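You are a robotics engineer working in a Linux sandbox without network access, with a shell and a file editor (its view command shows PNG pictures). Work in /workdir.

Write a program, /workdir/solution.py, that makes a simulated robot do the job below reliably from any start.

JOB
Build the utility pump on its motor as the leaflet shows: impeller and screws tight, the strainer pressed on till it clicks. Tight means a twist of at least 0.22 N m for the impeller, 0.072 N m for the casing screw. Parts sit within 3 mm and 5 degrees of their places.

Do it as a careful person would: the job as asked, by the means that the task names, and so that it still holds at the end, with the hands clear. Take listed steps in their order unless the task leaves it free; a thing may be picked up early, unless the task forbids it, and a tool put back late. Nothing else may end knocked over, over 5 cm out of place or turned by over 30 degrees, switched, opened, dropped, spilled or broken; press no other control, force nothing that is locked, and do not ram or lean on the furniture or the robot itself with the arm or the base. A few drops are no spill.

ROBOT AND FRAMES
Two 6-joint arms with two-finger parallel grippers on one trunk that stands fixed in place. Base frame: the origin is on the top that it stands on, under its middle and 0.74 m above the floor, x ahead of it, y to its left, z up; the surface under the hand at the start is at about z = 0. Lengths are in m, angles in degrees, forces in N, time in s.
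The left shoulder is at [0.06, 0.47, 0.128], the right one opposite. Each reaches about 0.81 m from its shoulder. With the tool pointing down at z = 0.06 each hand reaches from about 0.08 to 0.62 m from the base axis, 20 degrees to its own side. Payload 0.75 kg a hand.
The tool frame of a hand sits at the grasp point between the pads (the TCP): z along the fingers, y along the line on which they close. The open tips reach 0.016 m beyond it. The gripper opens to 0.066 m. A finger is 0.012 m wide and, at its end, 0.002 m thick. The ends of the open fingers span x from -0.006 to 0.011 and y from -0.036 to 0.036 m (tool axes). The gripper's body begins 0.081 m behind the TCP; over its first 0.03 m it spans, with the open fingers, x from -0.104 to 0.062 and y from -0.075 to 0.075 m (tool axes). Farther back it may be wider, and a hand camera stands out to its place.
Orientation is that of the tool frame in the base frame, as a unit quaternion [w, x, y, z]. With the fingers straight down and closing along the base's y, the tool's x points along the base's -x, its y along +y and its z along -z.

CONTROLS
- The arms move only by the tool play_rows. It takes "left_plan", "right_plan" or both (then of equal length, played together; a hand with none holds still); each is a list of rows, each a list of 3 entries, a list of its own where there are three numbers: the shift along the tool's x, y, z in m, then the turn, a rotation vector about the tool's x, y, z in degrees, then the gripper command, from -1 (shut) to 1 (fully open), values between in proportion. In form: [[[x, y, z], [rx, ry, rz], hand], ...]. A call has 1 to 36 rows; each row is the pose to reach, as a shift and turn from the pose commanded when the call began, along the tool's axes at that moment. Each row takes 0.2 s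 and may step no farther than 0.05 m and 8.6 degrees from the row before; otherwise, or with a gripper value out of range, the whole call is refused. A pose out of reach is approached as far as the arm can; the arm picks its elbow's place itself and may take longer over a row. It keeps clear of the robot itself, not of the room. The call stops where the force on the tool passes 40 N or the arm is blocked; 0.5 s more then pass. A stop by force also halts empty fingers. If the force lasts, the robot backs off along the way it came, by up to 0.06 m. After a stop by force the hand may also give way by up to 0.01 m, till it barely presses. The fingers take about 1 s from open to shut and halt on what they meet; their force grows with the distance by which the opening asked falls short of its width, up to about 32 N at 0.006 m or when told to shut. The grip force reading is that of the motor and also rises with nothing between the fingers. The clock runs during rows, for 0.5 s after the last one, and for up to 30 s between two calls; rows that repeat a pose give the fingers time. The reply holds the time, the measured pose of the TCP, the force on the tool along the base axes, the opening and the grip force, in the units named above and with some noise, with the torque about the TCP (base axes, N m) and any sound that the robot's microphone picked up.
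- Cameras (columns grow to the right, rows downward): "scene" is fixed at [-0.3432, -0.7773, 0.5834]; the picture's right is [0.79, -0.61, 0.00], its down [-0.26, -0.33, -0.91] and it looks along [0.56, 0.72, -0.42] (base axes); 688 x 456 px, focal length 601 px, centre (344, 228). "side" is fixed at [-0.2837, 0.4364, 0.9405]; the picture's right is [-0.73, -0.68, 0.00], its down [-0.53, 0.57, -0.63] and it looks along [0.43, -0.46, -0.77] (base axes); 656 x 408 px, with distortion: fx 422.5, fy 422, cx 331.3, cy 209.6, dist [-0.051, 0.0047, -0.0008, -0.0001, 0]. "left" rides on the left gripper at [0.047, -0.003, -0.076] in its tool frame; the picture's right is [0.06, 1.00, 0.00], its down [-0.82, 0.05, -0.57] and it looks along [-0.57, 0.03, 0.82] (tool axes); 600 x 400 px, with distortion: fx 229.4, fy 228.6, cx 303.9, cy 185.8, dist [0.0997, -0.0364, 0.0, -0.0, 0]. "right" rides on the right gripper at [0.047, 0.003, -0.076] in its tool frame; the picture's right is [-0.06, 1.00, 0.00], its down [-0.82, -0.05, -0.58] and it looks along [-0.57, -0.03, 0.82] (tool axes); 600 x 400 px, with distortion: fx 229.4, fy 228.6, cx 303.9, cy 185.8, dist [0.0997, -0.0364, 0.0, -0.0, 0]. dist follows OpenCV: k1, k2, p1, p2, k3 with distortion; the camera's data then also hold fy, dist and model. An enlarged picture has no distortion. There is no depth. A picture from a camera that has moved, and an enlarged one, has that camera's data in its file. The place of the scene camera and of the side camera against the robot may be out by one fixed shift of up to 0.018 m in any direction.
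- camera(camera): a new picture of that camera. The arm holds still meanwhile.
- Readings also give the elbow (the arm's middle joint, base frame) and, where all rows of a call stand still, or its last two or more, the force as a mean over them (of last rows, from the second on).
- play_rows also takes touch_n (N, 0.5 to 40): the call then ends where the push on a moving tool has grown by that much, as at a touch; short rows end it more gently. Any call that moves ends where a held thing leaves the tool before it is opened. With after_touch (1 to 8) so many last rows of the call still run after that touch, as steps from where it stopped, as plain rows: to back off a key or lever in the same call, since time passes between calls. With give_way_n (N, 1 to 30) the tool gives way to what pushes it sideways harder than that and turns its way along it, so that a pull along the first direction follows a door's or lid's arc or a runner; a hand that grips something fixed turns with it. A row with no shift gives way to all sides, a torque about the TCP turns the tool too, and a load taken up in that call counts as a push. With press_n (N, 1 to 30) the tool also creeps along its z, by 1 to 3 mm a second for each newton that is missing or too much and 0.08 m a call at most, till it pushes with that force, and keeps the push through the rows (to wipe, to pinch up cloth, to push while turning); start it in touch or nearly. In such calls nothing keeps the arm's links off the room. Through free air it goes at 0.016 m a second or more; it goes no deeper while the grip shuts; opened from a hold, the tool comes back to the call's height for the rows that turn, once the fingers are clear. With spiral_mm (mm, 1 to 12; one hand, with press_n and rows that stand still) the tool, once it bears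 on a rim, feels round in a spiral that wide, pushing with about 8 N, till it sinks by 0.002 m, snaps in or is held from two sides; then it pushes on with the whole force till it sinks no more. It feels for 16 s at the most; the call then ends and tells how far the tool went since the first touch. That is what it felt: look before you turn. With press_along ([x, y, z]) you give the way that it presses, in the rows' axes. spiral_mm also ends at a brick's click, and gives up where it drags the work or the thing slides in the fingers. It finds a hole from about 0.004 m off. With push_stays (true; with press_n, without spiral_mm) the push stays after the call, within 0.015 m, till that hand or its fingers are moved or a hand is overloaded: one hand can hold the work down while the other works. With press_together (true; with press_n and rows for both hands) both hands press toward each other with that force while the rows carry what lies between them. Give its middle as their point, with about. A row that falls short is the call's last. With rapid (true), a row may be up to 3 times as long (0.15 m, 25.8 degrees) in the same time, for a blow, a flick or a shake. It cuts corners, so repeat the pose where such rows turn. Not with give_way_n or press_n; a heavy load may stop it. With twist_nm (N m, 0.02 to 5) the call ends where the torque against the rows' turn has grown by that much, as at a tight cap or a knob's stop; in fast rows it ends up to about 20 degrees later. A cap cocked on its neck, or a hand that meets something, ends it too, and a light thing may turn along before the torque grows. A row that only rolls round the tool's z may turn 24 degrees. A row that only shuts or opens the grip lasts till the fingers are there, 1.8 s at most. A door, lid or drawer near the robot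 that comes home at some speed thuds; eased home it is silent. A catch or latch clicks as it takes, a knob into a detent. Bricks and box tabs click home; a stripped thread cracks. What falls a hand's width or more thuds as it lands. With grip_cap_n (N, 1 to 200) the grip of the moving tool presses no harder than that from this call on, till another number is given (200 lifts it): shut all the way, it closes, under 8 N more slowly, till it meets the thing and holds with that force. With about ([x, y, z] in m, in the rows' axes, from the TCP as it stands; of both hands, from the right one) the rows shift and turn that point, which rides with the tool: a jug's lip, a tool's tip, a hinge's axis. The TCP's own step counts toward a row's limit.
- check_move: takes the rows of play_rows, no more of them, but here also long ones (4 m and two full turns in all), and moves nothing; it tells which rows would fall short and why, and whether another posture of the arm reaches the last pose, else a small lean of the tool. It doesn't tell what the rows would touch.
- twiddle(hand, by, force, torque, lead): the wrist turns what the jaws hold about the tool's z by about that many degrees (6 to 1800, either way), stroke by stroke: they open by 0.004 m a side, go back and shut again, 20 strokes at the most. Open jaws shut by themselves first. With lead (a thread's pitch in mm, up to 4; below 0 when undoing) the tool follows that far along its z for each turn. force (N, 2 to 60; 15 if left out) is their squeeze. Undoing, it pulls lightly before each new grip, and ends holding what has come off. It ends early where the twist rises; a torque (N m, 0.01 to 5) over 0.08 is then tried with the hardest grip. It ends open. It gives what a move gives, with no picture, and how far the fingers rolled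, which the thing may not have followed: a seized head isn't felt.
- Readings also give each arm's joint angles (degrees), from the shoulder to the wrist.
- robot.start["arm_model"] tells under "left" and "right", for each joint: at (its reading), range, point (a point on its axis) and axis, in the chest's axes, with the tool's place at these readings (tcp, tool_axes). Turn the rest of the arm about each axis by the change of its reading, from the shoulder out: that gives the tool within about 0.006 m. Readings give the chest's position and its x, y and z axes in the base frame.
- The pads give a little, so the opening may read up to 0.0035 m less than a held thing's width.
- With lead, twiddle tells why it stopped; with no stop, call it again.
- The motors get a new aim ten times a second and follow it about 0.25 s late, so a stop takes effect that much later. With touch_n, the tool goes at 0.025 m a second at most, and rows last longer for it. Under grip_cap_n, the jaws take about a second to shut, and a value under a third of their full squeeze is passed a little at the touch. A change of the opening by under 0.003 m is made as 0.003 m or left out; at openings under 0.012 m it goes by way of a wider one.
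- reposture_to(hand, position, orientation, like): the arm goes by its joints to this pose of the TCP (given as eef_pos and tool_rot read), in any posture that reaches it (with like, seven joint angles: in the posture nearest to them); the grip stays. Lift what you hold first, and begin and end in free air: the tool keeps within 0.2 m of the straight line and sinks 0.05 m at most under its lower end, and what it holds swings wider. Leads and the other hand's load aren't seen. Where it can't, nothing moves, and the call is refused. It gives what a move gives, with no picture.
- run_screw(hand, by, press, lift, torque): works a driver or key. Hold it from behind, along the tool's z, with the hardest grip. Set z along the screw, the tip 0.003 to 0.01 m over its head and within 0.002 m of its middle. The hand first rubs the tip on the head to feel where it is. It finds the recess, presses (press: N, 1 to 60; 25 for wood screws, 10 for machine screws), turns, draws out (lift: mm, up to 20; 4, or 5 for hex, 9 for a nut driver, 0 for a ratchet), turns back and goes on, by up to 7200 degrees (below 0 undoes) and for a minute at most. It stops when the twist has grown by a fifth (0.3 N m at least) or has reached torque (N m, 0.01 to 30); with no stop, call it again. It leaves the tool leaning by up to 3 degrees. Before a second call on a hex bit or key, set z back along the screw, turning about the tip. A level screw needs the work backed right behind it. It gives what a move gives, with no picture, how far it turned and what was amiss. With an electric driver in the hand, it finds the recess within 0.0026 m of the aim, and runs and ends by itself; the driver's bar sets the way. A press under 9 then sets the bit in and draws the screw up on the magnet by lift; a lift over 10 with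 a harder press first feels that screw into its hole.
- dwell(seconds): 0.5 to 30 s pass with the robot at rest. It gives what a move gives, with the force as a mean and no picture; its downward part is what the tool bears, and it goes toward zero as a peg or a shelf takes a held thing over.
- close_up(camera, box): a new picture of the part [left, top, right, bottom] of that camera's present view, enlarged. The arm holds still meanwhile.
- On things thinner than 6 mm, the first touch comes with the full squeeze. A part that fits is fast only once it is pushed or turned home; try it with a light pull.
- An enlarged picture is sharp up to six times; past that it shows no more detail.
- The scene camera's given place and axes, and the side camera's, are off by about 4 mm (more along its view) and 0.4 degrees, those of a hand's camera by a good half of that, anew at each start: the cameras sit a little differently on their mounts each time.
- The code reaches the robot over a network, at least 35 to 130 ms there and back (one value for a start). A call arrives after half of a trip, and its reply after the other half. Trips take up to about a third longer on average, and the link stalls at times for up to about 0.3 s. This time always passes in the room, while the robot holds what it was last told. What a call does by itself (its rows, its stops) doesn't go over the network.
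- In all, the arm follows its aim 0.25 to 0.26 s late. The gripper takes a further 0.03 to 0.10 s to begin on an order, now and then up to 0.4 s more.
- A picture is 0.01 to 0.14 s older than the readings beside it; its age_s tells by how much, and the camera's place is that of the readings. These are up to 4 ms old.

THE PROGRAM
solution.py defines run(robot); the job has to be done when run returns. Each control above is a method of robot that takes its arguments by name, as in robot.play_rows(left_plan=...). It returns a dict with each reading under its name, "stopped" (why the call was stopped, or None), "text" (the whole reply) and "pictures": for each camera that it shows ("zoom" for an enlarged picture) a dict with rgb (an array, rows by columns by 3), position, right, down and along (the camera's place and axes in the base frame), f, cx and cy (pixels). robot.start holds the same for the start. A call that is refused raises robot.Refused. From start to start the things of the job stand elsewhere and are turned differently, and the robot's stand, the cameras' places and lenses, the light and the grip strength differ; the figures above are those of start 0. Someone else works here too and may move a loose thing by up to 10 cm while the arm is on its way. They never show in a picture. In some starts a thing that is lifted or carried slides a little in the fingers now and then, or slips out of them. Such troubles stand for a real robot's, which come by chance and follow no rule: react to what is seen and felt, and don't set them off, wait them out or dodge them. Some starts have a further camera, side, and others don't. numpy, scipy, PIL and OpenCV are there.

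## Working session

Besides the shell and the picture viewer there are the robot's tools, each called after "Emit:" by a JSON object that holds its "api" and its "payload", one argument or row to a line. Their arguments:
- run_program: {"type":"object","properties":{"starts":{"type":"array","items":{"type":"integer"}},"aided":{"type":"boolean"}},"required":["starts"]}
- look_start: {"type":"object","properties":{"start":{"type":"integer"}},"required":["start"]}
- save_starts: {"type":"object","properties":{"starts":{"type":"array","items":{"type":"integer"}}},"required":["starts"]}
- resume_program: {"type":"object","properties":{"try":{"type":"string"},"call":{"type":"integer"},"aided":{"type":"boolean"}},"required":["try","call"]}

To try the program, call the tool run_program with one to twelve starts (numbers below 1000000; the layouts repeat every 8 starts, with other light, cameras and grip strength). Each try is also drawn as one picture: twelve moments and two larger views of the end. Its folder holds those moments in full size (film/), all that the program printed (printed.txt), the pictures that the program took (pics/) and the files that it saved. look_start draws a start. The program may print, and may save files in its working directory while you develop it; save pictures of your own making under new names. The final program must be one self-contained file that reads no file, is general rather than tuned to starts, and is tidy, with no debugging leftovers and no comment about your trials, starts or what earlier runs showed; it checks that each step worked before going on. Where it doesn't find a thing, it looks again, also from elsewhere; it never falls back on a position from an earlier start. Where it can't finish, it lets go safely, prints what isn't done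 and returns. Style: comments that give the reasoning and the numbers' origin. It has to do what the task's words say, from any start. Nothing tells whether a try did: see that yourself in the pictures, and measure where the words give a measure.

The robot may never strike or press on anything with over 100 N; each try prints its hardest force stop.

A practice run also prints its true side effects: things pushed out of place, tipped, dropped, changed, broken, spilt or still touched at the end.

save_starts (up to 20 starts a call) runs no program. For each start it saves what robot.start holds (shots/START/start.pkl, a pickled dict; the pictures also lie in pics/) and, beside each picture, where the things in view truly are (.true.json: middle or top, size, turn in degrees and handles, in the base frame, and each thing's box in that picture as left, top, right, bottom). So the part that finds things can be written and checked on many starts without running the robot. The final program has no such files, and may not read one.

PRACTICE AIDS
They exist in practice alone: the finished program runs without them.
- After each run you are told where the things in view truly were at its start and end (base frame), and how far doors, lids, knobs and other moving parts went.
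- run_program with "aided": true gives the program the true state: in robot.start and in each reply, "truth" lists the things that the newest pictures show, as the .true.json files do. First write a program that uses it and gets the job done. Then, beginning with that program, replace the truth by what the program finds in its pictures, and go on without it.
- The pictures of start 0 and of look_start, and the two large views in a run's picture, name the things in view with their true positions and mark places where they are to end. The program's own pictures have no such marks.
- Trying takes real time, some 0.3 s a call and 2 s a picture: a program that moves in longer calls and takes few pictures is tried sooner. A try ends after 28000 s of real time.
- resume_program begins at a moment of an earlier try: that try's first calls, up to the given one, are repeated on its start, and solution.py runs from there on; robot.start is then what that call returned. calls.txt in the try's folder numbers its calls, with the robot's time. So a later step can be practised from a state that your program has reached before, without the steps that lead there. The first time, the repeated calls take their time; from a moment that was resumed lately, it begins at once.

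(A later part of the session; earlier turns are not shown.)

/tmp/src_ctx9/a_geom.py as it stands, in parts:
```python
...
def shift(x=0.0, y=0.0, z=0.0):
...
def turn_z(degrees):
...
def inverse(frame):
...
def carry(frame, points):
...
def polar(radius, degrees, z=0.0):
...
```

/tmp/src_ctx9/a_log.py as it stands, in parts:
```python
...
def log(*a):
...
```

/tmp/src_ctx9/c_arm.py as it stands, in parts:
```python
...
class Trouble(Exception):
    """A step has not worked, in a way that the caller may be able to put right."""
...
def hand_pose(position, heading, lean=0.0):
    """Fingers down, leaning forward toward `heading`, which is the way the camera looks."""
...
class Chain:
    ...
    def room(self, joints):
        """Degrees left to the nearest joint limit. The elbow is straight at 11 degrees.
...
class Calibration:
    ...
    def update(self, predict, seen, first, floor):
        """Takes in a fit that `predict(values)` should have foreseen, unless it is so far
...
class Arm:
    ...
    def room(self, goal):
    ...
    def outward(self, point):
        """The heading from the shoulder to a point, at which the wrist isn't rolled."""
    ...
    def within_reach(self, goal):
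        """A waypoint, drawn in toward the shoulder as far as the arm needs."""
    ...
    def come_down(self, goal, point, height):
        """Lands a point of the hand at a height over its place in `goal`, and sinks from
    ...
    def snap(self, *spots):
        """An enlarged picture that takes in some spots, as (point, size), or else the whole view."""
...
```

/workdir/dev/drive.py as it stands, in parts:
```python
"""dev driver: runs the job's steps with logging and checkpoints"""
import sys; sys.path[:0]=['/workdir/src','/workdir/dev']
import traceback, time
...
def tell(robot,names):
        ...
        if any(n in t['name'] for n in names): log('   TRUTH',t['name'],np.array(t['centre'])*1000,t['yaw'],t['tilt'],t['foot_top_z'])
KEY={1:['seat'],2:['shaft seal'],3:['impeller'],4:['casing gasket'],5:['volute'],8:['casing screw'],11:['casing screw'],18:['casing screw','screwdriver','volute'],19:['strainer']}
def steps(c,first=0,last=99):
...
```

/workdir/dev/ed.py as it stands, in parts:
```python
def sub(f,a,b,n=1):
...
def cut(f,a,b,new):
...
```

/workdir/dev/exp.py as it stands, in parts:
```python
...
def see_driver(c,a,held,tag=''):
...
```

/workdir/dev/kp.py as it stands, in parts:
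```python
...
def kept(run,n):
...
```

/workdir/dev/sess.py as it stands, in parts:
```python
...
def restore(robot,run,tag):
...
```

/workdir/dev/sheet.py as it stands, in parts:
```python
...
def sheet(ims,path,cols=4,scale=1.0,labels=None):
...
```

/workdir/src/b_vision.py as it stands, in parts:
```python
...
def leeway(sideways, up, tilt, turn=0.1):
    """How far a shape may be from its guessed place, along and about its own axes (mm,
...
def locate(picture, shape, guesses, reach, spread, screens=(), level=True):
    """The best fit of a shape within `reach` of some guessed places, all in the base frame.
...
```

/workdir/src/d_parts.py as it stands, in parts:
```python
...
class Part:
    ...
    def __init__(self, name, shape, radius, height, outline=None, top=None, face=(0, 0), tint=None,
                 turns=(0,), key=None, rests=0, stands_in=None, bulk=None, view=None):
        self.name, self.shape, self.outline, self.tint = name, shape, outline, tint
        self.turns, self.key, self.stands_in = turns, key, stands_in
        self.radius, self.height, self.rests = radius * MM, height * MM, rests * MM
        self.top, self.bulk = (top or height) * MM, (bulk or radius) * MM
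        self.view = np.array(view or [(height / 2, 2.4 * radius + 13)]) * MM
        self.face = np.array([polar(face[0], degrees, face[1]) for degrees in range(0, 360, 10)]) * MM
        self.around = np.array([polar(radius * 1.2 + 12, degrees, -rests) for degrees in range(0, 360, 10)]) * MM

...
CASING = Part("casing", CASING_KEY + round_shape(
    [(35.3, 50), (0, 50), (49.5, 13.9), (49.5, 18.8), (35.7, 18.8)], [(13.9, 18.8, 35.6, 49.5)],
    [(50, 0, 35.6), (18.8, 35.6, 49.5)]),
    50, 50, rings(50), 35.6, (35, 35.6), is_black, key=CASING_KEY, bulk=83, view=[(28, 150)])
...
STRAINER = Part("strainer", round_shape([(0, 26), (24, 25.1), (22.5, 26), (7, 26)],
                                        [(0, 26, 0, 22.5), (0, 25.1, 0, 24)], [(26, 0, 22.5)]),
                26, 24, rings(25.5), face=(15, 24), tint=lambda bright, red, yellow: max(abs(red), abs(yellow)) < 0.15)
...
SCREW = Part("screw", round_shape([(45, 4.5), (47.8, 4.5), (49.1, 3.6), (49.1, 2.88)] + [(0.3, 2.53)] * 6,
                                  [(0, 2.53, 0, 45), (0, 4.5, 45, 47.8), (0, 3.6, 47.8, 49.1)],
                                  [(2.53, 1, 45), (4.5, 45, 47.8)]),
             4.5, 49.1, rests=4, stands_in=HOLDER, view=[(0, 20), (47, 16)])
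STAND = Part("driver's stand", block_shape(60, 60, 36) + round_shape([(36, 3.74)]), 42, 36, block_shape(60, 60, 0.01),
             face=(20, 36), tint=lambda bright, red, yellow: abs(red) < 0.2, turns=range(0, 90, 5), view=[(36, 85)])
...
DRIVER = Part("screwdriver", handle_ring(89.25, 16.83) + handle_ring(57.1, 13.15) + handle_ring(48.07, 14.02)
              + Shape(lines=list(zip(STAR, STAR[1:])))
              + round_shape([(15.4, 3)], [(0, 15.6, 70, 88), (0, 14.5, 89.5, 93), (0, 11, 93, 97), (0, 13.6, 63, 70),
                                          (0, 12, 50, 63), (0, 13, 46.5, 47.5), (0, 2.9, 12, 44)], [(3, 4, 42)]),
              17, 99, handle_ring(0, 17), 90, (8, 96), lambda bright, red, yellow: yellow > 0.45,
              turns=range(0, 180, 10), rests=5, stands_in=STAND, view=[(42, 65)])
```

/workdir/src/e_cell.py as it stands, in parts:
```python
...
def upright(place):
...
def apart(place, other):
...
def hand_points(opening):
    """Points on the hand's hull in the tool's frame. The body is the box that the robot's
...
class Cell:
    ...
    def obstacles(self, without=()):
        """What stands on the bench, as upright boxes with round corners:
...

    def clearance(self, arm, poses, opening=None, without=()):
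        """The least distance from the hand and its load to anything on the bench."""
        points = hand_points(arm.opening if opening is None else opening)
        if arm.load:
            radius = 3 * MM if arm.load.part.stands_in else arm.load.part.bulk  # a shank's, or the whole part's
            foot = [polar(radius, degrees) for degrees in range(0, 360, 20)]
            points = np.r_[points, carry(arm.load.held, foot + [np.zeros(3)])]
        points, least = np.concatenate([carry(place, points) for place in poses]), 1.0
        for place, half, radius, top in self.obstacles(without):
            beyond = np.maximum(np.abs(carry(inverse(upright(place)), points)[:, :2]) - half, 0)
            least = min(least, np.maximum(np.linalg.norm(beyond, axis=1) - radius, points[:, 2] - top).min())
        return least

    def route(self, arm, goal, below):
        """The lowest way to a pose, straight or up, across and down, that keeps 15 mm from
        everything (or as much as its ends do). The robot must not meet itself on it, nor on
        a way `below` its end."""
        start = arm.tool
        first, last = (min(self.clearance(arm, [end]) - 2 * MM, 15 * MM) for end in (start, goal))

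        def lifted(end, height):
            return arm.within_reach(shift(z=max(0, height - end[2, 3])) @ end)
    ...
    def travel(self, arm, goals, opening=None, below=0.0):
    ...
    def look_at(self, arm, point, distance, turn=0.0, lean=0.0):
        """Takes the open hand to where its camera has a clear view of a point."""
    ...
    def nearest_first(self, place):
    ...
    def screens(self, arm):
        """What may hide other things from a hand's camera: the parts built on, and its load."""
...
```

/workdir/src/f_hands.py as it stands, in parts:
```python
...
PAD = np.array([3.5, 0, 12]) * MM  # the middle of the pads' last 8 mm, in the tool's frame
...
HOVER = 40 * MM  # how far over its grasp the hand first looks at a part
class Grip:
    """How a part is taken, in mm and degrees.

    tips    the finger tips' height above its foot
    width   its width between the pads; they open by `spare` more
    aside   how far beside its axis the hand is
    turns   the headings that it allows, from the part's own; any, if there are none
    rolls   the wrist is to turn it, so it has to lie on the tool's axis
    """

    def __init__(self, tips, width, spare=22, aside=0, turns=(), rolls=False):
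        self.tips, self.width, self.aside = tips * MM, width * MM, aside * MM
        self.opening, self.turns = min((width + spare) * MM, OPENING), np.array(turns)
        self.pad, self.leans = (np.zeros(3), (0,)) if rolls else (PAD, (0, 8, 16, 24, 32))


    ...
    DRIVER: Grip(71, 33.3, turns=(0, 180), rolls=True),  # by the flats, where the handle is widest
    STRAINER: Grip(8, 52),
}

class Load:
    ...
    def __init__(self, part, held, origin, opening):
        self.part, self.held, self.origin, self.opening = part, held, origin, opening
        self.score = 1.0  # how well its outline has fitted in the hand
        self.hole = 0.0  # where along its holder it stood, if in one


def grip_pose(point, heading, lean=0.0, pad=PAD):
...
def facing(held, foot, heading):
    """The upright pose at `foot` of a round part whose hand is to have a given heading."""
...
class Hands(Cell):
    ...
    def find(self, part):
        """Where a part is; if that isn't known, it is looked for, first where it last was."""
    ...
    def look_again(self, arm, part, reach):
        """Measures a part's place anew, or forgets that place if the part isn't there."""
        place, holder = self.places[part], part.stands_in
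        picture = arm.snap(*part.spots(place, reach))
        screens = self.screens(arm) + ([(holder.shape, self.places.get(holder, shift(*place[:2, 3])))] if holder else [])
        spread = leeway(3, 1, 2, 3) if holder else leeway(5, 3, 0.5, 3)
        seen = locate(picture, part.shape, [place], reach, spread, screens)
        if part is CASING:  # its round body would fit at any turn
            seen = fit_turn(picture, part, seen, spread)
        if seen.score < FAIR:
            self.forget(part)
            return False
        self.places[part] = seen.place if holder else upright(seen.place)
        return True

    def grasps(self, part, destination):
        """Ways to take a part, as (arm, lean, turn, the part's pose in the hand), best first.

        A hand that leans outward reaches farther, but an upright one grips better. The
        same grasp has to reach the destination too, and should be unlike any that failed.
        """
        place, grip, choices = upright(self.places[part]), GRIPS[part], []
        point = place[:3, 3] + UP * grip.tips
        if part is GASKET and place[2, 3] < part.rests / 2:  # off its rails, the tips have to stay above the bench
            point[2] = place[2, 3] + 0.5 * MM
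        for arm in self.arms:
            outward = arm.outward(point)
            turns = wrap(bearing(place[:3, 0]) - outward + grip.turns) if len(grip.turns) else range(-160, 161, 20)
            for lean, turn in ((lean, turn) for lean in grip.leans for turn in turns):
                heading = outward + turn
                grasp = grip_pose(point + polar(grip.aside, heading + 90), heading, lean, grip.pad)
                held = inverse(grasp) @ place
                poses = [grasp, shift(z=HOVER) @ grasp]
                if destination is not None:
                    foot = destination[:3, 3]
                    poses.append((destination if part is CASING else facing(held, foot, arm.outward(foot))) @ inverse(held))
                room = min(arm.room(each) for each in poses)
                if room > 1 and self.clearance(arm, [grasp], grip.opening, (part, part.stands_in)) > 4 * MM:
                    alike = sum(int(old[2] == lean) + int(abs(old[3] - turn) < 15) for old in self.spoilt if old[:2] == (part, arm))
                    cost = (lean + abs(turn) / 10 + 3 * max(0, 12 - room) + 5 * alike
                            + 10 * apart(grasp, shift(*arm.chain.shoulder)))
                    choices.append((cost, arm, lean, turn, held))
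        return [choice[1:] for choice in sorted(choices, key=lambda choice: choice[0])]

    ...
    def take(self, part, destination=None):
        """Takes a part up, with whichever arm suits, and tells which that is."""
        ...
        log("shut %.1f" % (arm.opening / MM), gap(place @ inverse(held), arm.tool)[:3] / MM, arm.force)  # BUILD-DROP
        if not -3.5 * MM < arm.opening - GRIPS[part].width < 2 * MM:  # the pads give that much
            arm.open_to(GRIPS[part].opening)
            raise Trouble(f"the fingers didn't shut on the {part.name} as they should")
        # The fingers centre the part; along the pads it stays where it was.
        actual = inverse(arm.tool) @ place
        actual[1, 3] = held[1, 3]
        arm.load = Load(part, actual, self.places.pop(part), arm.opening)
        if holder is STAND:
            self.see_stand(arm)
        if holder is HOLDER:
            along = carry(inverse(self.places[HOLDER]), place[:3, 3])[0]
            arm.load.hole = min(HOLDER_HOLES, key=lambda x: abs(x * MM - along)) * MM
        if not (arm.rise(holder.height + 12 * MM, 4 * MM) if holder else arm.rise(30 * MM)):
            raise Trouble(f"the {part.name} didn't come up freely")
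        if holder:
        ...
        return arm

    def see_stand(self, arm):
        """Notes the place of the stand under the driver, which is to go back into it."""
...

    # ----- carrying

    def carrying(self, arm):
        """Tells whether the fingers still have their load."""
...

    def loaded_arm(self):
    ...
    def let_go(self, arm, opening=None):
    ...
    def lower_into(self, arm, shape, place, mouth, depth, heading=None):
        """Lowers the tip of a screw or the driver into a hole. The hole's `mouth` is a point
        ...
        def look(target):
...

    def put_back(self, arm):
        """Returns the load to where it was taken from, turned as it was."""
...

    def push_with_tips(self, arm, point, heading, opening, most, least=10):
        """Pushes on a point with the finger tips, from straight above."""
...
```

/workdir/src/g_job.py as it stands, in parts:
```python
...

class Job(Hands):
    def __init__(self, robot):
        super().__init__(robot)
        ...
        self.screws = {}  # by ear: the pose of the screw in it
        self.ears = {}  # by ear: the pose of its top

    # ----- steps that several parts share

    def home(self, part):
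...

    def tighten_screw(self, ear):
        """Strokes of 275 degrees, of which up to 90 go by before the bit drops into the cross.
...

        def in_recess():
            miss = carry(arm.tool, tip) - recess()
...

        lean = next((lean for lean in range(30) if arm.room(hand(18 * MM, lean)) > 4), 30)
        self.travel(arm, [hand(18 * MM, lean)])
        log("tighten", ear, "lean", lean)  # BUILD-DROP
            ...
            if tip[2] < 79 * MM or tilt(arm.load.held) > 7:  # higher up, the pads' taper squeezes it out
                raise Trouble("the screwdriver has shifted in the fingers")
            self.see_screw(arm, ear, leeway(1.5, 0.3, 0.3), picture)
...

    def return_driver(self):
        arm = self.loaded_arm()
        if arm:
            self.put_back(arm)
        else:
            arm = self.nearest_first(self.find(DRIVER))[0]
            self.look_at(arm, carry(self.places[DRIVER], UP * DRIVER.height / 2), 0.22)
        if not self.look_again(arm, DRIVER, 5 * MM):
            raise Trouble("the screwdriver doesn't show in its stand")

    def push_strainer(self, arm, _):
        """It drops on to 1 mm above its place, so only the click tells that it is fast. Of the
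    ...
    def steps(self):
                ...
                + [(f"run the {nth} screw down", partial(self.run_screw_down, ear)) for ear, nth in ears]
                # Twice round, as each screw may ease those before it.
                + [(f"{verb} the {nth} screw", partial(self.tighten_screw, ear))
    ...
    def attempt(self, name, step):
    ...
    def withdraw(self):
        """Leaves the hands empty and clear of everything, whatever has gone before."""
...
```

```bash
cd /workdir; n=$(grep -n "doesn't get tight" runs/054_start42/log.txt | tail -1 | cut -d: -f1); tail -n +$n runs/054_start42/log.txt | grep -v -e '  land' -e check_move -e calibration -e locate -e YAW| cut -c1-120 | sed 's/screwdriver/dr/; s/ open 33..//' | head -36
```

```text
[1252 2012s] TROUBLE tighten the second screw a screw doesn't get tight
[1260 2022s] held dr 0.66 [ 6.53  0.32 83.47] [-6.28 -0.19]
[1260 2022s] line up [ 1.78 -6.48 41.49]
[1262 2025s] held dr 0.69 [ 6.59  0.19 83.44] [-6.31 -0.1 ]
[1262 2025s] line up [-1.01  0.2  15.15]
[1267 2032s] held dr 0.69 [ 6.58  0.17 83.44] [-6.31 -0.09]
[1267 2032s] line up [-0.45  0.13  6.24]
[1270 2035s] held dr 0.70 [ 6.57  0.22 83.44] [-6.3  -0.12]
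[1270 2035s] lowered [-0.68  0.11 -5.93] 0.1 [ 0.1 -0.4  3.7]
[1272 2038s] play_rows ['stopped in row 3 (right hand): the force on the tool passed its limit at 45 N (the readings are
[1272 2038s] STOPPED [ 0.03  1.45  1.92  0.2  -1.98  0.11] [ 1.7  0.  -1.2]
[1277 2042s] held dr 0.59 [15.91  0.12 81.76] [-13.13  -0.05]
[1277 2042s] line up [  3.38 -16.11  32.57]
[1280 2046s] held dr 0.65 [15.95  0.02 81.75] [-13.15   0.03]
[1280 2046s] line up [ 0.17  0.39 13.88]
[1282 2049s] held dr 0.66 [15.91  0.02 81.73] [-13.12   0.03]
[1282 2049s] line up [-0.11  0.21  5.44]
[1285 2051s] held dr 0.66 [17.39  0.01 81.29] [-14.19   0.03]
[1285 2051s] lowered [ 0.3  -1.49 -5.64] 0.3 [-2.6  0.   5. ]
[1291 2057s] held dr 0.56 [28.27 -0.39 77.49] [-22.12   0.32]
[1291 2057s] line up [  1.98 -10.95  37.2 ]
[1293 2060s] held dr 0.57 [28.14 -0.37 77.52] [-22.05   0.32]
[1293 2060s] line up [-0.76  0.24 14.58]
[1296 2064s] held dr 0.56 [32.54  0.08 74.83] [-25.7   -0.05]
[1296 2064s] line up [ 0.3  -5.14  5.77]
[1300 2070s] held dr 0.58 [32.43  0.07 74.67] [-25.56  -0.03]
[1300 2070s] line up [ 0.2  -0.9   5.41]
[1304 2076s] held dr 0.57 [32.48  0.08 74.69] [-25.62  -0.04]
[1304 2076s] line up [-0.17 -0.07  5.84]
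[1306 2077s] held dr 0.52 [35.36 -0.01 73.11] [-27.64   0.01]
[1306 2077s] lowered [-0.55  3.54  2.75] 8.7 [-0.5  0.9 13.5]
[1307 2079s] TROUBLE tighten the second screw the dr doesn't go into its hole
[1315 2085s] held dr 0.61 [36.36  0.08 68.28] [-30.38  -0.  ] open 32.5
[1315 2085s] line up [ 0.31 -1.78 42.53]
[1317 2088s] held dr 0.55 [35.51  0.09 68.67] [-29.64  -0.06] open 32.5
[1317 2088s] line up [ 0.87  0.77 15.4 ]
```

```bash
cd /workdir; python3 dev/mv.py 054_start42 s12 1266 1274 6.57 0.22 83.44;  python3 dev/mv.py 054_start42 s12 1284 1288 17.39 0 81.29; grep -h -A3 'lowered' runs/054_start4[137]/log.txt | grep -A3 -B1 -e STOPPED | cut -c1-140 | head; for s in 41 43 47; do awk '/=== STEP 18/,/=== STEP 19/' runs/054_start$s/log.txt | grep -e lowered -e 'TRUTH stubby' | cut -c1-100; done; grep -B12 -m1 STOPPED runs/054_start47/log.txt | grep -v -e '  land' -e locate| cut -c1-130
```

```text
1266 r  6 aim [ -98.4 -378.8  -61.6] at [ -97.2 -380.9  -62.3] r-0 e144 o33.2 F [1. 0. 4.]
1268 r  3 aim [ -98.4 -378.8  -72.4] at [ -97.3 -381.1  -73.3] r0 e146 o33.2 F [1. 2. 4.]
1269 r  1 aim [ -98.4 -378.8  -73.6] at [ -97.3 -381.   -74.5] r0 e146 o33.2 F [ 0. -0.  4.]
1271 r  3 aim [ -98.4 -378.9  -84.6] at [ -97.8 -378.7  -81.7] r0 e147 o33.5 F [ 1. -1. 16.]
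1272 r  3 aim [ -98.4 -379.2  -95.6] at [ -98.5 -372.9  -81.8] r0 e147 o33.2 F [ 2.  0. -1.]
1273 r  9 aim [ -99.9 -366.6  -44.5] at [ -99.  -370.4  -49.9] r0 e142 o33.2 F [-1.  0. -6.]
1284 r  1 aim [ -99.  -379.6  -73.5] at [ -97.2 -381.5  -74.2] r1 e150 o33.2 F [-3.  0.  5.]
1286 r  3 aim [ -98.9 -379.7  -84.5] at [ -97.4 -379.   -81.7] r1 e151 o33.5 F [ 1. -3. 14.]
1287 r  3 aim [ -98.8 -380.   -95.4] at [ -98.9 -367.5  -80.8] r-0 e151 o33.5 F [  1. -11.  38.]
1288 r  8 aim [-100.4 -361.5  -44.6] at [ -99.2 -368.9  -53.4] r0 e147 o33.2 F [ 0.  0. -6.]
[1061 1531s] play_rows ['stopped in row 3 (right hand): the force on the tool passed its limit at 44 N (the readings are from after the stop
[1061 1531s] STOPPED [-0.07  1.33  1.49  0.16 -1.47 -0.15] [ 1.1 -1.3  0.3]
[1066 1535s]     locate 0.14 237 [-0.4   0.94  0.1 ] [ 0.7  -0.03 -0.58]
--
[1080 1552s] lowered [-0.1   0.08 -5.7 ] 0.3 [-0.2  1.1  3.9]
[921 1312s] lowered [-0.6  -0.   -6.65] -0.6 [-1.   4.3  2. ]
[936 1329s] lowered [ 0.26  0.11 -6.64] -0.7 [1.3 1.  2.5]
[942 1336s]    TRUTH stubby screwdriver [  22. -308.   54.] 73.0 86 [0.005, 0.103]
[948 1338s] lowered [-0.25 -0.08 -5.43] 0.6 [1.5 0.5 2.9]
[957 1347s]    TRUTH stubby screwdriver [  65. -308.   54.] 64.0 85 [0.005, 0.103]
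[1059 1528s] lowered [-0.17 -0.67 -6.95] -0.9 [-0.6  0.6  3.2]
[1080 1552s] lowered [-0.1   0.08 -5.7 ] 0.3 [-0.2  1.1  3.9]
[1086 1559s]    TRUTH stubby screwdriver [  51. -282.   54.] 98.0 84 [0.005, 0.103]
[238 253s] on motor impeller 0.63 [-0.38  0.13  3.54] [0.25 0.15 0.15] high 4.6
[247 278s] stroke 135 [0.12] [ 0.26  0.03 -1.67] [ 1.7 -2.4  2. ]
[255 297s] stroke 135 [0.12 0.14] [ 0.95 -0.48 -2.17] [1.3 0.7 1.3]
[262 315s] stroke 135 [0.12 0.14 0.13] [-0.75  0.42 -2.5 ] [ 0.8 -3.3  4.1]
[268 332s] stroke 135 [0.12 0.14 0.13 0.13] [ 0.06 -0.37 -1.46] [-0.6  6.9  0. ]
[276 346s] play_rows ['stopped in row 10 (left hand): the torque grew by the amount asked; the commanded pose is now the measured 
[276 346s] STOPPED [   0.36   -0.55   -0.15   -0.     -0.06 -164.21] [ 0.7  3.1 -1.3]
```

```bash
cd /workdir; python3 - <<'E'
import sys; sys.path[:0]=['/workdir/dev']
from kp import *
from sheet import sheet
ims=[]
for n in (1262,1270):
    p=kept('054_start42',n); ims.append(cv2.resize(np.ascontiguousarray(p.rgb[::-1,::-1][170:396,200:420]),None,fx=3,fy=3,interpolation=cv2.INTER_CUBIC))
sheet(ims,'/workdir/v/a.png',2,1)
E
```

```text
(no output)
```

View /workdir/v/a.png

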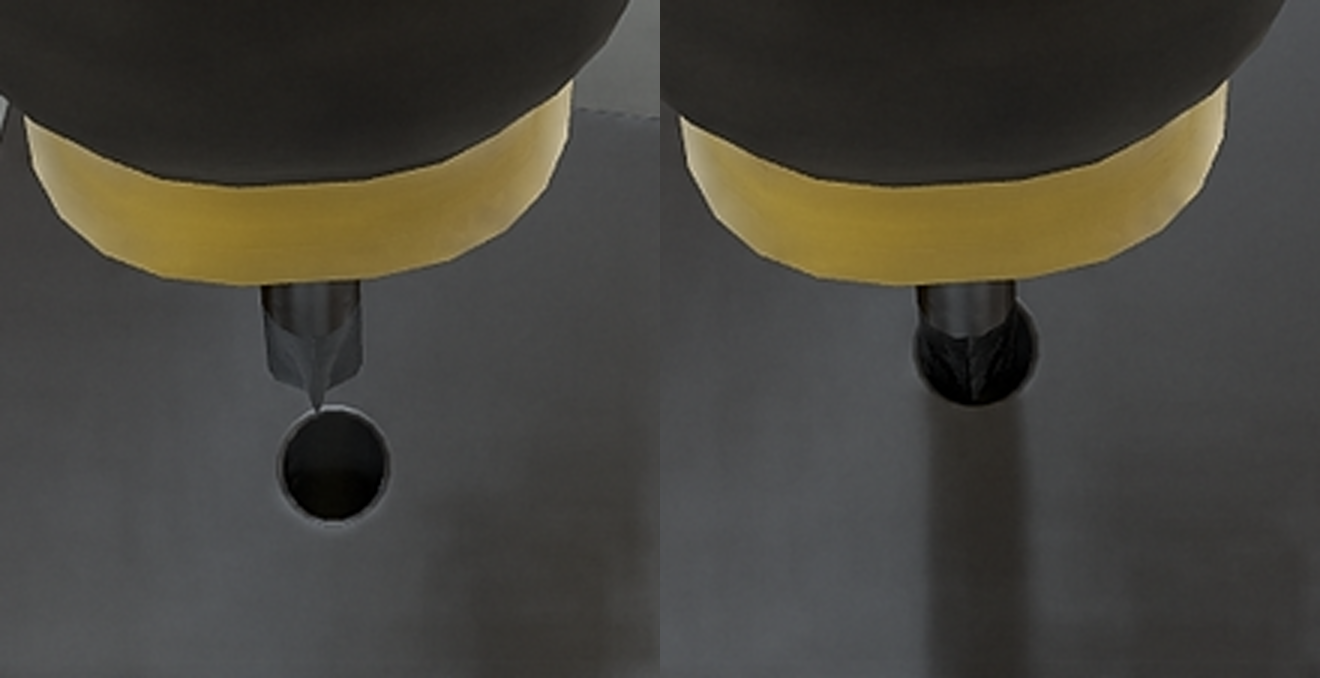

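```bash
cd /workdir; cat > /tmp/e7.py <<'E'
import sys; sys.path[:0]=['/workdir/dev']
from ed import *
# clearance split
cut('e_cell.py','    def clearance(','    def route(','''    def room_at(self, points, without=()):
        """The least distance from some points to anything on the bench."""
        least = 1.0
        for place, half, radius, top in self.obstacles(without):
            beyond = np.maximum(np.abs(carry(inverse(upright(place)), points)[:, :2]) - half, 0)
            least = min(least, np.maximum(np.linalg.norm(beyond, axis=1) - radius, points[:, 2] - top).min())
        return least

    def clearance(self, arm, poses, opening=None, without=()):
        """The same for a hand and its load, in any of some poses."""
        points = hand_points(arm.opening if opening is None else opening)
        if arm.load:
            points = np.r_[points, carry(arm.load.held, arm.load.part.foot)]
        return self.room_at(np.concatenate([carry(place, points) for place in poses]), without)

''')
sub('d_parts.py','''        self.face = np.array(''','''        reach = 3 * MM if stands_in else self.bulk  # a shank's, or the whole part's
        self.foot = np.array([polar(reach, degrees) for degrees in range(0, 360, 20)] + [np.zeros(3)])
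        self.face = np.array(''')
sub('f_hands.py','''    rolls   the wrist is to turn it, so it has to lie on the tool's axis
    """

    def __init__(self, tips, width, spare=22, aside=0, turns=(), rolls=False):''','''    leans   how far the hand may lean
    rolls   the wrist is to turn it, so it has to lie on the tool's axis
    """

    def __init__(self, tips, width, spare=22, aside=0, turns=(), leans=(0, 8, 16, 24, 32), rolls=False):''')
sub('f_hands.py','''(np.zeros(3), (0,)) if rolls else (PAD, (0, 8, 16, 24, 32))''','''(np.zeros(3), (0,)) if rolls else (PAD, leans)''')
sub('f_hands.py','''    STRAINER: Grip(8, 52),
''','''    STAND: Grip(24, 60, turns=(0, 90, 180, 270), leans=(0,)),  # the driver then just fits under the hand
    STRAINER: Grip(8, 52),
''')
sub('f_hands.py','''        self.hole = 0.0  # where along its holder it stood, if in one
''','''        self.hole = 0.0  # where along its holder it stood, if in one
        self.riders = {}  # what stands in it, with poses in its frame
''')
sub('f_hands.py','''        screens = self.screens(arm) + ([(holder.shape, self.places.get(holder, shift(*place[:2, 3])))] if holder else [])
''','''        screens = self.screens(arm) + [(other.shape, at) for other, at in self.places.items() if other.stands_in is part]
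        if holder:
            screens.append((holder.shape, self.places.get(holder, shift(*place[:2, 3]))))
''')
sub('f_hands.py','''poses.append((destination if part is CASING else facing(held, foot, arm.outward(foot))) @ inverse(held))''',
'''keeps_turn = part in (CASING, STAND)
                    poses.append((destination if keeps_turn else facing(held, foot, arm.outward(foot))) @ inverse(held))''')
sub('f_hands.py','''        if holder is STAND:
            self.see_stand(arm)
''','''        arm.load.riders = {other: inverse(place) @ self.places.pop(other) for other in list(self.places) if other.stands_in is part}
        if holder is STAND:
            self.see_stand(arm, place)
''')
cut('f_hands.py','    def see_stand(','    # ----- carrying','''    def see_stand(self, arm, driver):
        """Notes the place of the stand under the driver, which is to go back into it."""
        guess = shift(*driver[:2, 3], driver[2, 3] - DRIVER.rests)
        self.places[STAND] = upright(locate(
            arm.snap(*STAND.spots(guess)), STAND.shape, [guess @ turn_z(turn) for turn in STAND.turns],
            3 * MM, leeway(1, 1, 0.3, 4), [(DRIVER.shape, driver)]).place)

''')
cut('f_hands.py','    def put_back(','    def push_with_tips(','''    def set_down(self, arm, place):
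        load = arm.load
        self.travel(arm, [shift(z=HOVER) @ place @ inverse(load.held)])
        arm.come_down(place @ inverse(load.held), PAD, 8 * MM)
        if self.carrying(arm):
            self.places[load.part] = place
            self.places.update({other: place @ at for other, at in load.riders.items()})
            self.let_go(arm)

    def put_back(self, arm):
        """Returns the load to where it was taken from, turned as it was."""
        part, origin, holder = arm.load.part, arm.load.origin, arm.load.part.stands_in
        if holder is None:
            return self.set_down(arm, origin)
        mouth = np.array([arm.load.hole, 0, holder.height])
        for _ in range(3):  # the holder may have been moved meanwhile
            origin[:2, 3] = carry(self.find(holder), mouth)[:2]
            self.travel(arm, [arm.within_reach(shift(z=0.07) @ origin @ inverse(arm.load.held))])
            if self.look_again(arm, holder, 20 * MM):
                break
        # 14 mm up the driver's bit, its shank may catch on the rim; let go before that, it finds its own way.
        depth = 11 * MM if part is DRIVER else holder.height - part.rests - 2 * MM
        origin[:2, 3] = carry(self.lower_into(arm, holder.shape, self.find(holder), mouth, depth), mouth)[:2]
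        self.places[part] = origin
        self.let_go(arm)

    def lay_down(self):
        """The last resort for a load: onto the bench, at the clearest of some spots."""
        arm = self.loaded_arm()
        if arm:
            held = arm.load.held
            spots = [np.array([x, y * arm.side, 0]) for x in (0.15, 0.22, 0.29) for y in (0.2, 0.3, 0.4, 0.5)]
            self.set_down(arm, max((facing(held, spot, arm.outward(spot)) for spot in spots), key=lambda place: (
                arm.room(place @ inverse(held)) > 3, self.clearance(arm, [place @ inverse(held)]))))

''')
# job
sub('g_job.py','''class Job(Hands):
''','''def driver_pose(arm, point, lean, tip=UP * 87 * MM):
    """The hand at the start of a stroke, with the driver's tip (in the tool's frame) at a point."""
    result = hand_pose((0, 0, 0), arm.outward(point), lean) @ turn_z(-140)
    result[:3, 3] = point - result[:3, :3] @ tip
    return result


def least_lean(arm, screw):
    """How far the driver has to lean for an arm to bring it over a screw."""
    above = carry(screw, UP * (SCREW.height + 18 * MM))
    return next((lean for lean in range(30) if arm.room(driver_pose(arm, above, lean)) > 4), 30)


class Job(Hands):
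''')
sub('g_job.py','''        self.ears = {}  # by ear: the pose of its top
''','''        self.ears = {}  # by ear: the pose of its top
        self.stand_home = None  # where the driver's stand belongs, while it is elsewhere
        self.farthest = None  # the screw that it has been moved for
''')
cut('g_job.py','    def tighten_screw(','        def in_recess(','''    def see_driver(self):
        """Looks at the driver in its stand, and returns the stand's place."""
        arm = self.nearest_first(self.find(DRIVER))[0]
        self.look_at(arm, carry(self.places[DRIVER], UP * DRIVER.height / 2), 0.22)
        if not self.look_again(arm, DRIVER, 5 * MM):
            raise Trouble("the screwdriver doesn't show in its stand")
        self.see_stand(arm, self.places[DRIVER])
        return self.places[STAND]

    def move_stand(self, spot):
        """Carries the stand, with the driver in it, to a spot on the bench, without turning it."""
        def there(place):
            return shift(*spot[:2] - place[:2, 3]) @ place

        if apart(self.see_driver(), shift(*spot)) > 0.02:
            arm = self.take(STAND, there(self.places[STAND]))
            self.set_down(arm, there(arm.load.origin))
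            if apart(self.see_driver(), shift(*spot)) > 0.02:
                raise Trouble("the screwdriver's stand isn't where it was set down")

    def hand_driver_over(self):
        """Leaning by more than 12 degrees, the bit slips in the cross. If the arm on the
        driver's side would have to, it brings the driver to where the other arm can take it."""
        arm = self.nearest_first(self.find(DRIVER) if self.stand_home is None else self.stand_home)[0]
        other = next(each for each in self.arms if each is not arm)
        farthest = max(self.screws.values(), key=partial(least_lean, arm))
        if least_lean(arm, farthest) <= 12 or least_lean(other, farthest) > 0:
            return
        if self.stand_home is None:
            self.stand_home = self.see_driver()

        def ease(spot):  # both arms have to lift their load there, and to keep off the mast
            return min(arm.room(hand_pose(spot + UP * 0.09, arm.outward(spot))),
                       other.room(hand_pose(spot + UP * 0.15, other.outward(spot))), (np.linalg.norm(spot) - 0.14) / 0.002)

        # Beside the jig, as the leaflet stands behind it.
        spots = [np.array([x, y, 0]) for x in np.arange(0, 0.35, 0.01) for y in np.arange(-0.15, 0.15, 0.005)]
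        spots = [spot for spot in spots if carry(inverse(self.motor), spot)[0] < 0.06
                 and self.room_at(STAND.foot + spot, (STAND, DRIVER)) > 6 * MM]
        spot = max(spots, key=ease, default=None)
        log("spot", spot, ease(spot))  # BUILD-DROP
        if spot is not None and ease(spot) > 3:
            self.farthest = farthest
            self.move_stand(spot)

    def tighten_screw(self, ear):
        """Strokes of 275 degrees, of which up to 90 go by before the bit drops into the cross.
        For the far ears the driver has to lean, which the cross allows under a firm push."""
        arm = self.loaded_arm() or self.take(DRIVER, self.farthest)

        def recess():
            return carry(self.screws[ear], UP * SCREW.height)

        def hand(height, lean, tip=None):
            return driver_pose(arm, recess() + UP * height, lean, arm.load.held[:3, 3] if tip is None else tip)

''')
sub('g_job.py','''        lean = next((lean for lean in range(30) if arm.room(hand(18 * MM, lean)) > 4), 30)
''','''        lean = least_lean(arm, self.screws[ear])
''')
cut('g_job.py','    def return_driver(','    def push_strainer(','''    def return_driver(self):
        if self.loaded_arm():
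            self.put_back(self.loaded_arm())
        if self.farthest is None:
            self.see_driver()
        else:
            self.move_stand(self.stand_home[:3, 3])

''')
sub('g_job.py','''                # Twice round,''','''                + [("bring the screwdriver within reach", self.hand_driver_over)]
                # Twice round,''')
E
python3 /tmp/e7.py; cat > /tmp/v10.py <<'E'
import sys; sys.path[:0]=['/workdir/dev']
from kp import *
import sess,time
for s in (42,41,43,47):
    c,n,_=pickle.load(open('/workdir/runs/054_start%d/ck_s11.pkl'%s,'rb')); c.stand_home=c.places[DRIVER]; c.farthest=None
    c.move_stand=lambda spot: print('move',spot)
    t=time.time(); c.hand_driver_over(); print(s,n,[[least_lean(a,w) for w in c.screws.values()] for a in c.arms],round(time.time()-t,1))
E
python3 /tmp/v10.py; tail -1 /tmp/kp.log
```

```text
move [ 0.16 -0.06  0.  ]
42 805 [[0, 0, 0], [12, 19, 0]] 1.6
41 747 [[0, 0, 0], [7, 11, 0]] 0.1
43 802 [[0, 0, 0], [6, 11, 0]] 0.1
47 794 [[0, 0, 0], [6, 11, 0]] 0.1
[0 0s] spot [ 0.16 -0.06  0.  ] 15.440037453175293
```

```bash
cd /workdir; sed -i "s/18:\['casing screw','screwdriver','volute'\],19:\['strainer'\]/12:['driver'],19:['casing screw','driver','volute'],20:['strainer']/" dev/drive.py; cat > solution.py <<'E'
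import sys; sys.path[:0]=['/workdir/src','/workdir/dev']
from drive import *
def run(robot):
    robot=Spy(robot)
    if robot.start['t']>100:
        c=restore(robot,'054_start42','s11'); c.stand_home=c.farthest=None
        return steps(c,12)
    c=Job(robot); c.attempt('ready',c.get_ready)
    line_up=c.line_up
    for i in range(5):
        def off(arm,target,heights,look):
            t=line_up(arm,target,heights,lambda t: shift(*polar(1*MM,45+72*i))@look(t)); return t
        c.line_up=off
        def cycle():
            arm=c.take(DRIVER); c.put_back(arm); 
            try: c.see_driver()
            finally: tell(robot,['stubby'])
        if not c.attempt('cycle',cycle): break
    c.line_up=line_up
    def screw():
        arm=c.take(SCREW); c.put_back(arm); tell(robot,['casing screw'])
    c.attempt('screw',screw); c.attempt('screw',screw)
    bring=c.bring; n=[0]
    def wrong(arm,heights,turn=0):
        n[0]+=1; home=c.home
        if n[0]==1: c.home=lambda part: home(part)@turn_z(7 if arm.name=='right' else -40)
        try: return bring(arm,heights,turn)
        finally: c.home=home
    c.bring=wrong
    c.attempt('casing',c.fit_casing); tell(robot,['volute'])
    c.withdraw()
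E
```

```text
(no output)
```

Emit:
{"api": "run_program", "payload": {
  "starts": [48,50,53],
  "aided": true
}}

```text
start 48: the program ran to its end; ended at 653 s after 641 calls; force stops 0; side effects: none; picture: runs/055_start48/film.png
truly, at the start (base frame, m): seal seat middle [0.115, 0.262, 0.005], turned -109.0 degrees; shaft seal middle [0.004, 0.246, 0.006], turned -70.0 degrees; casing gasket middle [0.201, 0.363, 0.016], turned -90.0 degrees; volute casing middle [0.29, -0.226, 0.025], turned -85.0 degrees; impeller middle [0.11, 0.167, 0.006], turned -81.0 degrees; casing screw middle [0.072, -0.126, 0.029], turned -109.0 degrees; casing screw middle [0.059, -0.163, 0.029], turned -109.0 degrees; casing screw middle [0.046, -0.201, 0.029], turned -109.0 degrees; inlet strainer middle [0.256, -0.388, 0.012], turned -78.0 degrees; leaflet middle [0.408, 0.126, 0.133], turned -85.0 degrees; gasket rest middle [0.201, 0.363, 0.007], turned -90.0 degrees; screw holder middle [0.059, -0.163, 0.012], turned -109.0 degrees; stubby screwdriver middle [0.038, -0.299, 0.054], turned 97.0 degrees; driver holder middle [0.04, -0.302, 0.018], turned -73.0 degrees
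truly, at the end (base frame, m): seal seat middle [0.115, 0.262, 0.005], turned -109.0 degrees; shaft seal middle [0.004, 0.246, 0.006], turned -70.0 degrees; casing gasket middle [0.201, 0.363, 0.016], turned -90.0 degrees; volute casing middle [0.184, 0.019, 0.125], turned -89.0 degrees; impeller middle [0.11, 0.167, 0.006], turned -81.0 degrees; casing screw middle [0.072, -0.126, 0.029], turned -109.0 degrees; casing screw middle [0.059, -0.163, 0.029], turned -109.0 degrees; casing screw middle [0.045, -0.199, 0.029], turned -105.0 degrees; inlet strainer middle [0.256, -0.388, 0.012], turned -78.0 degrees; gasket rest middle [0.201, 0.363, 0.007], turned -90.0 degrees; driver holder middle [0.04, -0.302, 0.018], turned -73.0 degrees; leaflet middle [0.408, 0.126, 0.133], turned -85.0 degrees; stubby screwdriver middle [0.008, -0.267, 0.036], turned -67.0 degrees; screw holder middle [0.059, -0.163, 0.012], turned -109.0 degrees
Trying to cycle: the screwdriver doesn't show in the fingers as it should.
Trying to cycle: the screwdriver is nowhere to be seen.
Trying to cycle: the screwdriver is nowhere to be seen.
Trying to cycle: the screwdriver is nowhere to be seen.
Trying to cycle: the screwdriver is nowhere to be seen.
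Trying to casing: the casing doesn't show on the motor as it should.

start 50: the program ran to its end; ended at 595 s after 654 calls; force stops 0; side effects: none; picture: runs/055_start50/film.png
truly, at the start (base frame, m): seal seat middle [0.016, 0.224, 0.005], turned -117.0 degrees; shaft seal middle [-0.083, 0.243, 0.006], turned -115.0 degrees; casing gasket middle [0.202, 0.328, 0.016], turned -91.0 degrees; volute casing middle [0.175, -0.173, 0.025], turned -73.0 degrees; impeller middle [0.098, 0.315, 0.006], turned -79.0 degrees; casing screw middle [-0.007, -0.103, 0.029], turned -58.0 degrees; casing screw middle [0.015, -0.137, 0.029], turned -58.0 degrees; casing screw middle [0.036, -0.171, 0.029], turned -58.0 degrees; inlet strainer middle [0.139, -0.339, 0.012], turned -66.0 degrees; gasket rest middle [0.202, 0.328, 0.007], turned -91.0 degrees; leaflet middle [0.393, 0.154, 0.133], turned -90.0 degrees; stubby screwdriver middle [0.026, -0.298, 0.054], turned 78.0 degrees; bearing box middle [0.611, -0.42, 0.04], turned -96.0 degrees; driver holder middle [0.027, -0.302, 0.018], turned -93.0 degrees
truly, at the end (base frame, m): seal seat middle [0.016, 0.224, 0.005], turned -117.0 degrees; shaft seal middle [-0.083, 0.243, 0.006], turned -115.0 degrees; casing gasket middle [0.202, 0.328, 0.016], turned -91.0 degrees; volute casing middle [0.175, -0.173, 0.025], turned -73.0 degrees; impeller middle [0.098, 0.315, 0.006], turned -79.0 degrees; casing screw middle [0.286, -0.501, 0.025], turned -125.0 degrees; casing screw middle [0.015, -0.137, 0.029], turned -58.0 degrees; casing screw middle [0.036, -0.171, 0.029], turned -58.0 degrees; inlet strainer middle [0.139, -0.339, 0.012], turned -66.0 degrees; gasket rest middle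 [0.202, 0.328, 0.007], turned -91.0 degrees; stubby screwdriver middle [0.027, -0.297, 0.054], turned 89.0 degrees; leaflet middle [0.403, 0.156, 0.133], turned -92.0 degrees; driver holder middle [0.027, -0.302, 0.018], turned -93.0 degrees; bearing box middle [0.611, -0.42, 0.04], turned -96.0 degrees
Trying to cycle: the hole for the screwdriver doesn't show.
Trying to screw: the right arm finds no clear way.
Trying to screw: the right arm finds no clear way.
Trying to screw: the right arm finds no clear way.
Trying to screw: the right arm finds no clear way.
Trying to screw: the right arm finds no clear way.
Trying to screw: the screw is nowhere to be seen.
Trying to screw: the right arm finds no clear way.
Trying to screw: the right arm finds no clear way.
Trying to screw: the right arm finds no clear way.
Trying to screw: the right arm finds no clear way.
Trying to casing: the fingers came down on the casing.
Trying to casing: the right arm finds no clear way.
Trying to casing: the right arm finds no clear way.
Trying to casing: the right arm finds no clear way.
Trying to casing: the right arm finds no clear way.
Trying to put down what is held: the right arm finds no clear way.
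Trying to put down what is held: the right arm finds no clear way.
Trying to put down what is held: the right arm finds no clear way.
Trying to put down what is held: the right arm finds no clear way.
Trying to put down what is held: the right arm finds no clear way.

start 53: the program ran to its end; ended at 477 s after 479 calls; force stops 0; side effects: none; picture: runs/055_start53/film.png
truly, at the start (base frame, m): seal seat middle [0.197, -0.154, 0.005], turned 93.0 degrees; shaft seal middle [0.112, -0.061, 0.006], turned 96.0 degrees; casing gasket middle [0.137, -0.291, 0.016], turned 116.0 degrees; volute casing middle [0.016, 0.265, 0.025], turned 106.0 degrees; impeller middle [0.032, -0.11, 0.006], turned 116.0 degrees; casing screw middle [0.271, 0.126, 0.029], turned 121.0 degrees; casing screw middle [0.251, 0.161, 0.029], turned 121.0 degrees; casing screw middle [0.23, 0.195, 0.029], turned 121.0 degrees; inlet strainer middle [0.175, 0.374, 0.012], turned 74.0 degrees; screw holder middle [0.251, 0.161, 0.012], turned 121.0 degrees; gasket rest middle [0.137, -0.291, 0.007], turned 116.0 degrees; stubby screwdriver middle [0.245, 0.461, 0.054], turned -95.0 degrees; driver holder middle [0.243, 0.464, 0.018], turned 95.0 degrees
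truly, at the end (base frame, m): seal seat middle [0.197, -0.154, 0.005], turned 93.0 degrees; shaft seal middle [0.112, -0.061, 0.006], turned 96.0 degrees; casing gasket middle [0.137, -0.291, 0.016], turned 116.0 degrees; volute casing middle [0.115, 0.082, 0.125], turned 90.0 degrees; impeller middle [0.032, -0.11, 0.006], turned 116.0 degrees; casing screw middle [0.271, 0.127, 0.029], turned 134.0 degrees; casing screw middle [0.251, 0.161, 0.029], turned 121.0 degrees; casing screw middle [0.23, 0.195, 0.029], turned 121.0 degrees; inlet strainer middle [0.175, 0.374, 0.012], turned 74.0 degrees; stubby screwdriver middle [0.242, 0.459, 0.054], turned -60.0 degrees; driver holder middle [0.242, 0.464, 0.018], turned 95.0 degrees; gasket rest middle [0.137, -0.291, 0.007], turned 116.0 degrees; screw holder middle [0.251, 0.161, 0.012], turned 121.0 degrees
Trying to screw: the hole for the screw doesn't show.
Trying to screw: the hole for the screw doesn't show.
Trying to screw: the hole for the screw doesn't show.
Trying to screw: the hole for the screw doesn't show.
Trying to screw: the hole for the screw doesn't show.
Trying to casing: neither arm can get at the casing.
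Trying to casing: the hole for the screw doesn't show.
Trying to casing: the casing doesn't show on the motor as it should.
```

Emit:
{"api": "resume_program", "payload": {
  "try": "054_start42",
  "call": 805,
  "aided": true
}}

```text
start 42: the program ran to its end; ended at 1454 s after 229 calls; force stops 1, the hardest at 41 N; side effects: driver holder was pushed out of place; picture: runs/056_start42/film.png
truly, at the start (base frame, m): seal seat middle [0.016, 0.224, 0.005], turned -117.0 degrees; shaft seal middle [-0.083, 0.243, 0.006], turned -115.0 degrees; casing gasket middle [0.202, 0.328, 0.016], turned -91.0 degrees; volute casing middle [0.175, -0.173, 0.025], turned -73.0 degrees; impeller middle [0.098, 0.315, 0.006], turned -79.0 degrees; casing screw middle [-0.007, -0.103, 0.029], turned -58.0 degrees; casing screw middle [0.015, -0.137, 0.029], turned -58.0 degrees; casing screw middle [0.036, -0.171, 0.029], turned -58.0 degrees; inlet strainer middle [0.139, -0.339, 0.012], turned -66.0 degrees; gasket rest middle [0.202, 0.328, 0.007], turned -91.0 degrees; leaflet middle [0.393, 0.154, 0.133], turned -90.0 degrees; stubby screwdriver middle [0.026, -0.298, 0.054], turned 78.0 degrees; bearing box middle [0.611, -0.42, 0.04], turned -96.0 degrees; driver holder middle [0.027, -0.302, 0.018], turned -93.0 degrees
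truly, at the end (base frame, m): seal seat middle [0.126, 0.08, 0.105], turned -98.0 degrees; shaft seal middle [0.126, 0.08, 0.116], turned -76.0 degrees; casing gasket middle [0.126, 0.08, 0.102], turned -164.0 degrees; volute casing middle [0.135, 0.069, 0.129], turned -90.0 degrees; impeller middle [0.126, 0.08, 0.127], turned 59.0 degrees; casing screw middle [0.186, 0.08, 0.119], turned 43.0 degrees; casing screw middle [0.092, 0.129, 0.119], turned 130.0 degrees; casing screw middle [0.092, 0.031, 0.119], turned 111.0 degrees; inlet strainer middle [0.139, -0.339, 0.012], turned -66.0 degrees; gasket rest middle [0.202, 0.328, 0.007], turned -91.0 degrees; leaflet middle [0.393, 0.154, 0.133], turned -90.0 degrees; bearing box middle [0.611, -0.42, 0.04], turned -96.0 degrees; stubby screwdriver middle [0.16, -0.056, 0.054], turned 94.0 degrees
Trying to put the screwdriver back: the screwdriver doesn't show in its stand.
Trying to put the screwdriver back: neither arm can get at the driver's stand.
Trying to put the screwdriver back: neither arm can get at the driver's stand.
Trying to put the screwdriver back: neither arm can get at the driver's stand.
Trying to put the screwdriver back: neither arm can get at the driver's stand.
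FAILED step 19
```

```bash
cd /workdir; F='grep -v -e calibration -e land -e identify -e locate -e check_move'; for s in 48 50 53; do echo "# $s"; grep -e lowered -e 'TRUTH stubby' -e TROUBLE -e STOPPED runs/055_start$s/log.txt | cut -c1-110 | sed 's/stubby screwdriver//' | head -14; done
```

```text
# 48
[165 139s] lowered [-0.01 -0.82 -5.62] 0.4 [1.7 0.2 2.4]
[173 145s]    TRUTH  [  38. -300.   54.] 106.0 82 [0.005, 0.104]
[185 158s] TROUBLE cycle the screwdriver doesn't show in the fingers as it should
[186 159s] STOPPED [-0.29  0.22 -0.24  0.17  0.04 -0.36] [-0.9  -1.41  5.13]
[259 234s] TROUBLE cycle the screwdriver is nowhere to be seen
[330 306s] TROUBLE cycle the screwdriver is nowhere to be seen
[401 379s] TROUBLE cycle the screwdriver is nowhere to be seen
[472 452s] TROUBLE cycle the screwdriver is nowhere to be seen
[509 496s] lowered [-0.49 -0.84 -5.74] 0.3 [0.8 1.1 4. ]
[546 538s] lowered [-3.69 10.68  2.3 ] 7.7 [-0.8 -2.7 13.9]
[558 552s] lowered [ 0.07 -1.73 -7.24] -1.6 [0.6 0.3 4.3]
[596 596s] TROUBLE casing the casing doesn't show on the motor as it should
# 50
[170 147s] lowered [-0.92 -0.17 -5.82] 0.2 [-2.5  1.   3. ]
[178 154s]    TRUTH  [  27. -297.   54.] 89.0 85 [0.005, 0.103]
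[203 176s] lowered [ 0.04 -0.45 -5.62] 0.4 [2.2 0.9 3.7]
[211 182s]    TRUTH  [  26. -297.   54.] 88.0 86 [0.005, 0.103]
[240 210s] lowered [ 0.75 -0.11 -6.13] -0.1 [0.  0.2 4.9]
[248 216s]    TRUTH  [  26. -297.   54.] 84.0 84 [0.005, 0.103]
[276 244s] lowered [-0.01  0.72 -5.9 ] 0.1 [0.2 1.4 3.1]
[284 252s]    TRUTH  [  28. -297.   54.] 99.0 85 [0.005, 0.103]
[318 288s] lowered [-0.05  0.99  0.63] 6.6 [ 0.6 -0.7 17.7]
[343 320s] lowered [0.   0.08 0.76] 6.7 [ 1.2 -1.4 16.9]
[347 322s] TROUBLE cycle the hole for the screwdriver doesn't show
[362 335s] lowered [-1.63  0.28 -5.63] 0.4 [-1.8  3.3  3.2]
[400 377s] lowered [-0.92 -0.04 -6.76] -0.7 [-2.   0.6  4. ]
[408 383s]    TRUTH  [  27. -297.   54.] 89.0 85 [0.005, 0.103]
# 53
[113 97s] lowered [-0.54 -0.34 -5.56] 0.4 [1.5 1.6 2.9]
[121 104s]    TRUTH  [244. 459.  54.] -84.0 86 [0.005, 0.103]
[156 142s] lowered [-0.05 -0.79 -5.82] 0.2 [0.1 0.  3.3]
[164 150s]    TRUTH  [243. 459.  54.] -71.0 84 [0.005, 0.104]
[189 174s] lowered [ 0.38 -0.01 -5.48] 0.5 [0.7 0.3 3.6]
[197 182s]    TRUTH  [244. 460.  54.] -97.0 85 [0.005, 0.103]
[223 208s] lowered [ 0.54  0.7  -6.23] -0.2 [2.8 1.1 4.2]
[231 215s]    TRUTH  [242. 459.  54.] -51.0 86 [0.005, 0.103]
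[255 237s] lowered [-0.28  0.11 -5.78] 0.2 [2.2 0.5 3.1]
[263 245s]    TRUTH  [242. 459.  54.] -60.0 86 [0.005, 0.103]
[295 278s] lowered [-0.51  0.1  -5.57] 0.6 [ 2.2 -1.6  4.6]
[319 302s] TROUBLE screw the hole for the screw doesn't show
[331 314s] TROUBLE screw the hole for the screw doesn't show
[341 323s] TROUBLE screw the hole for the screw doesn't show
```

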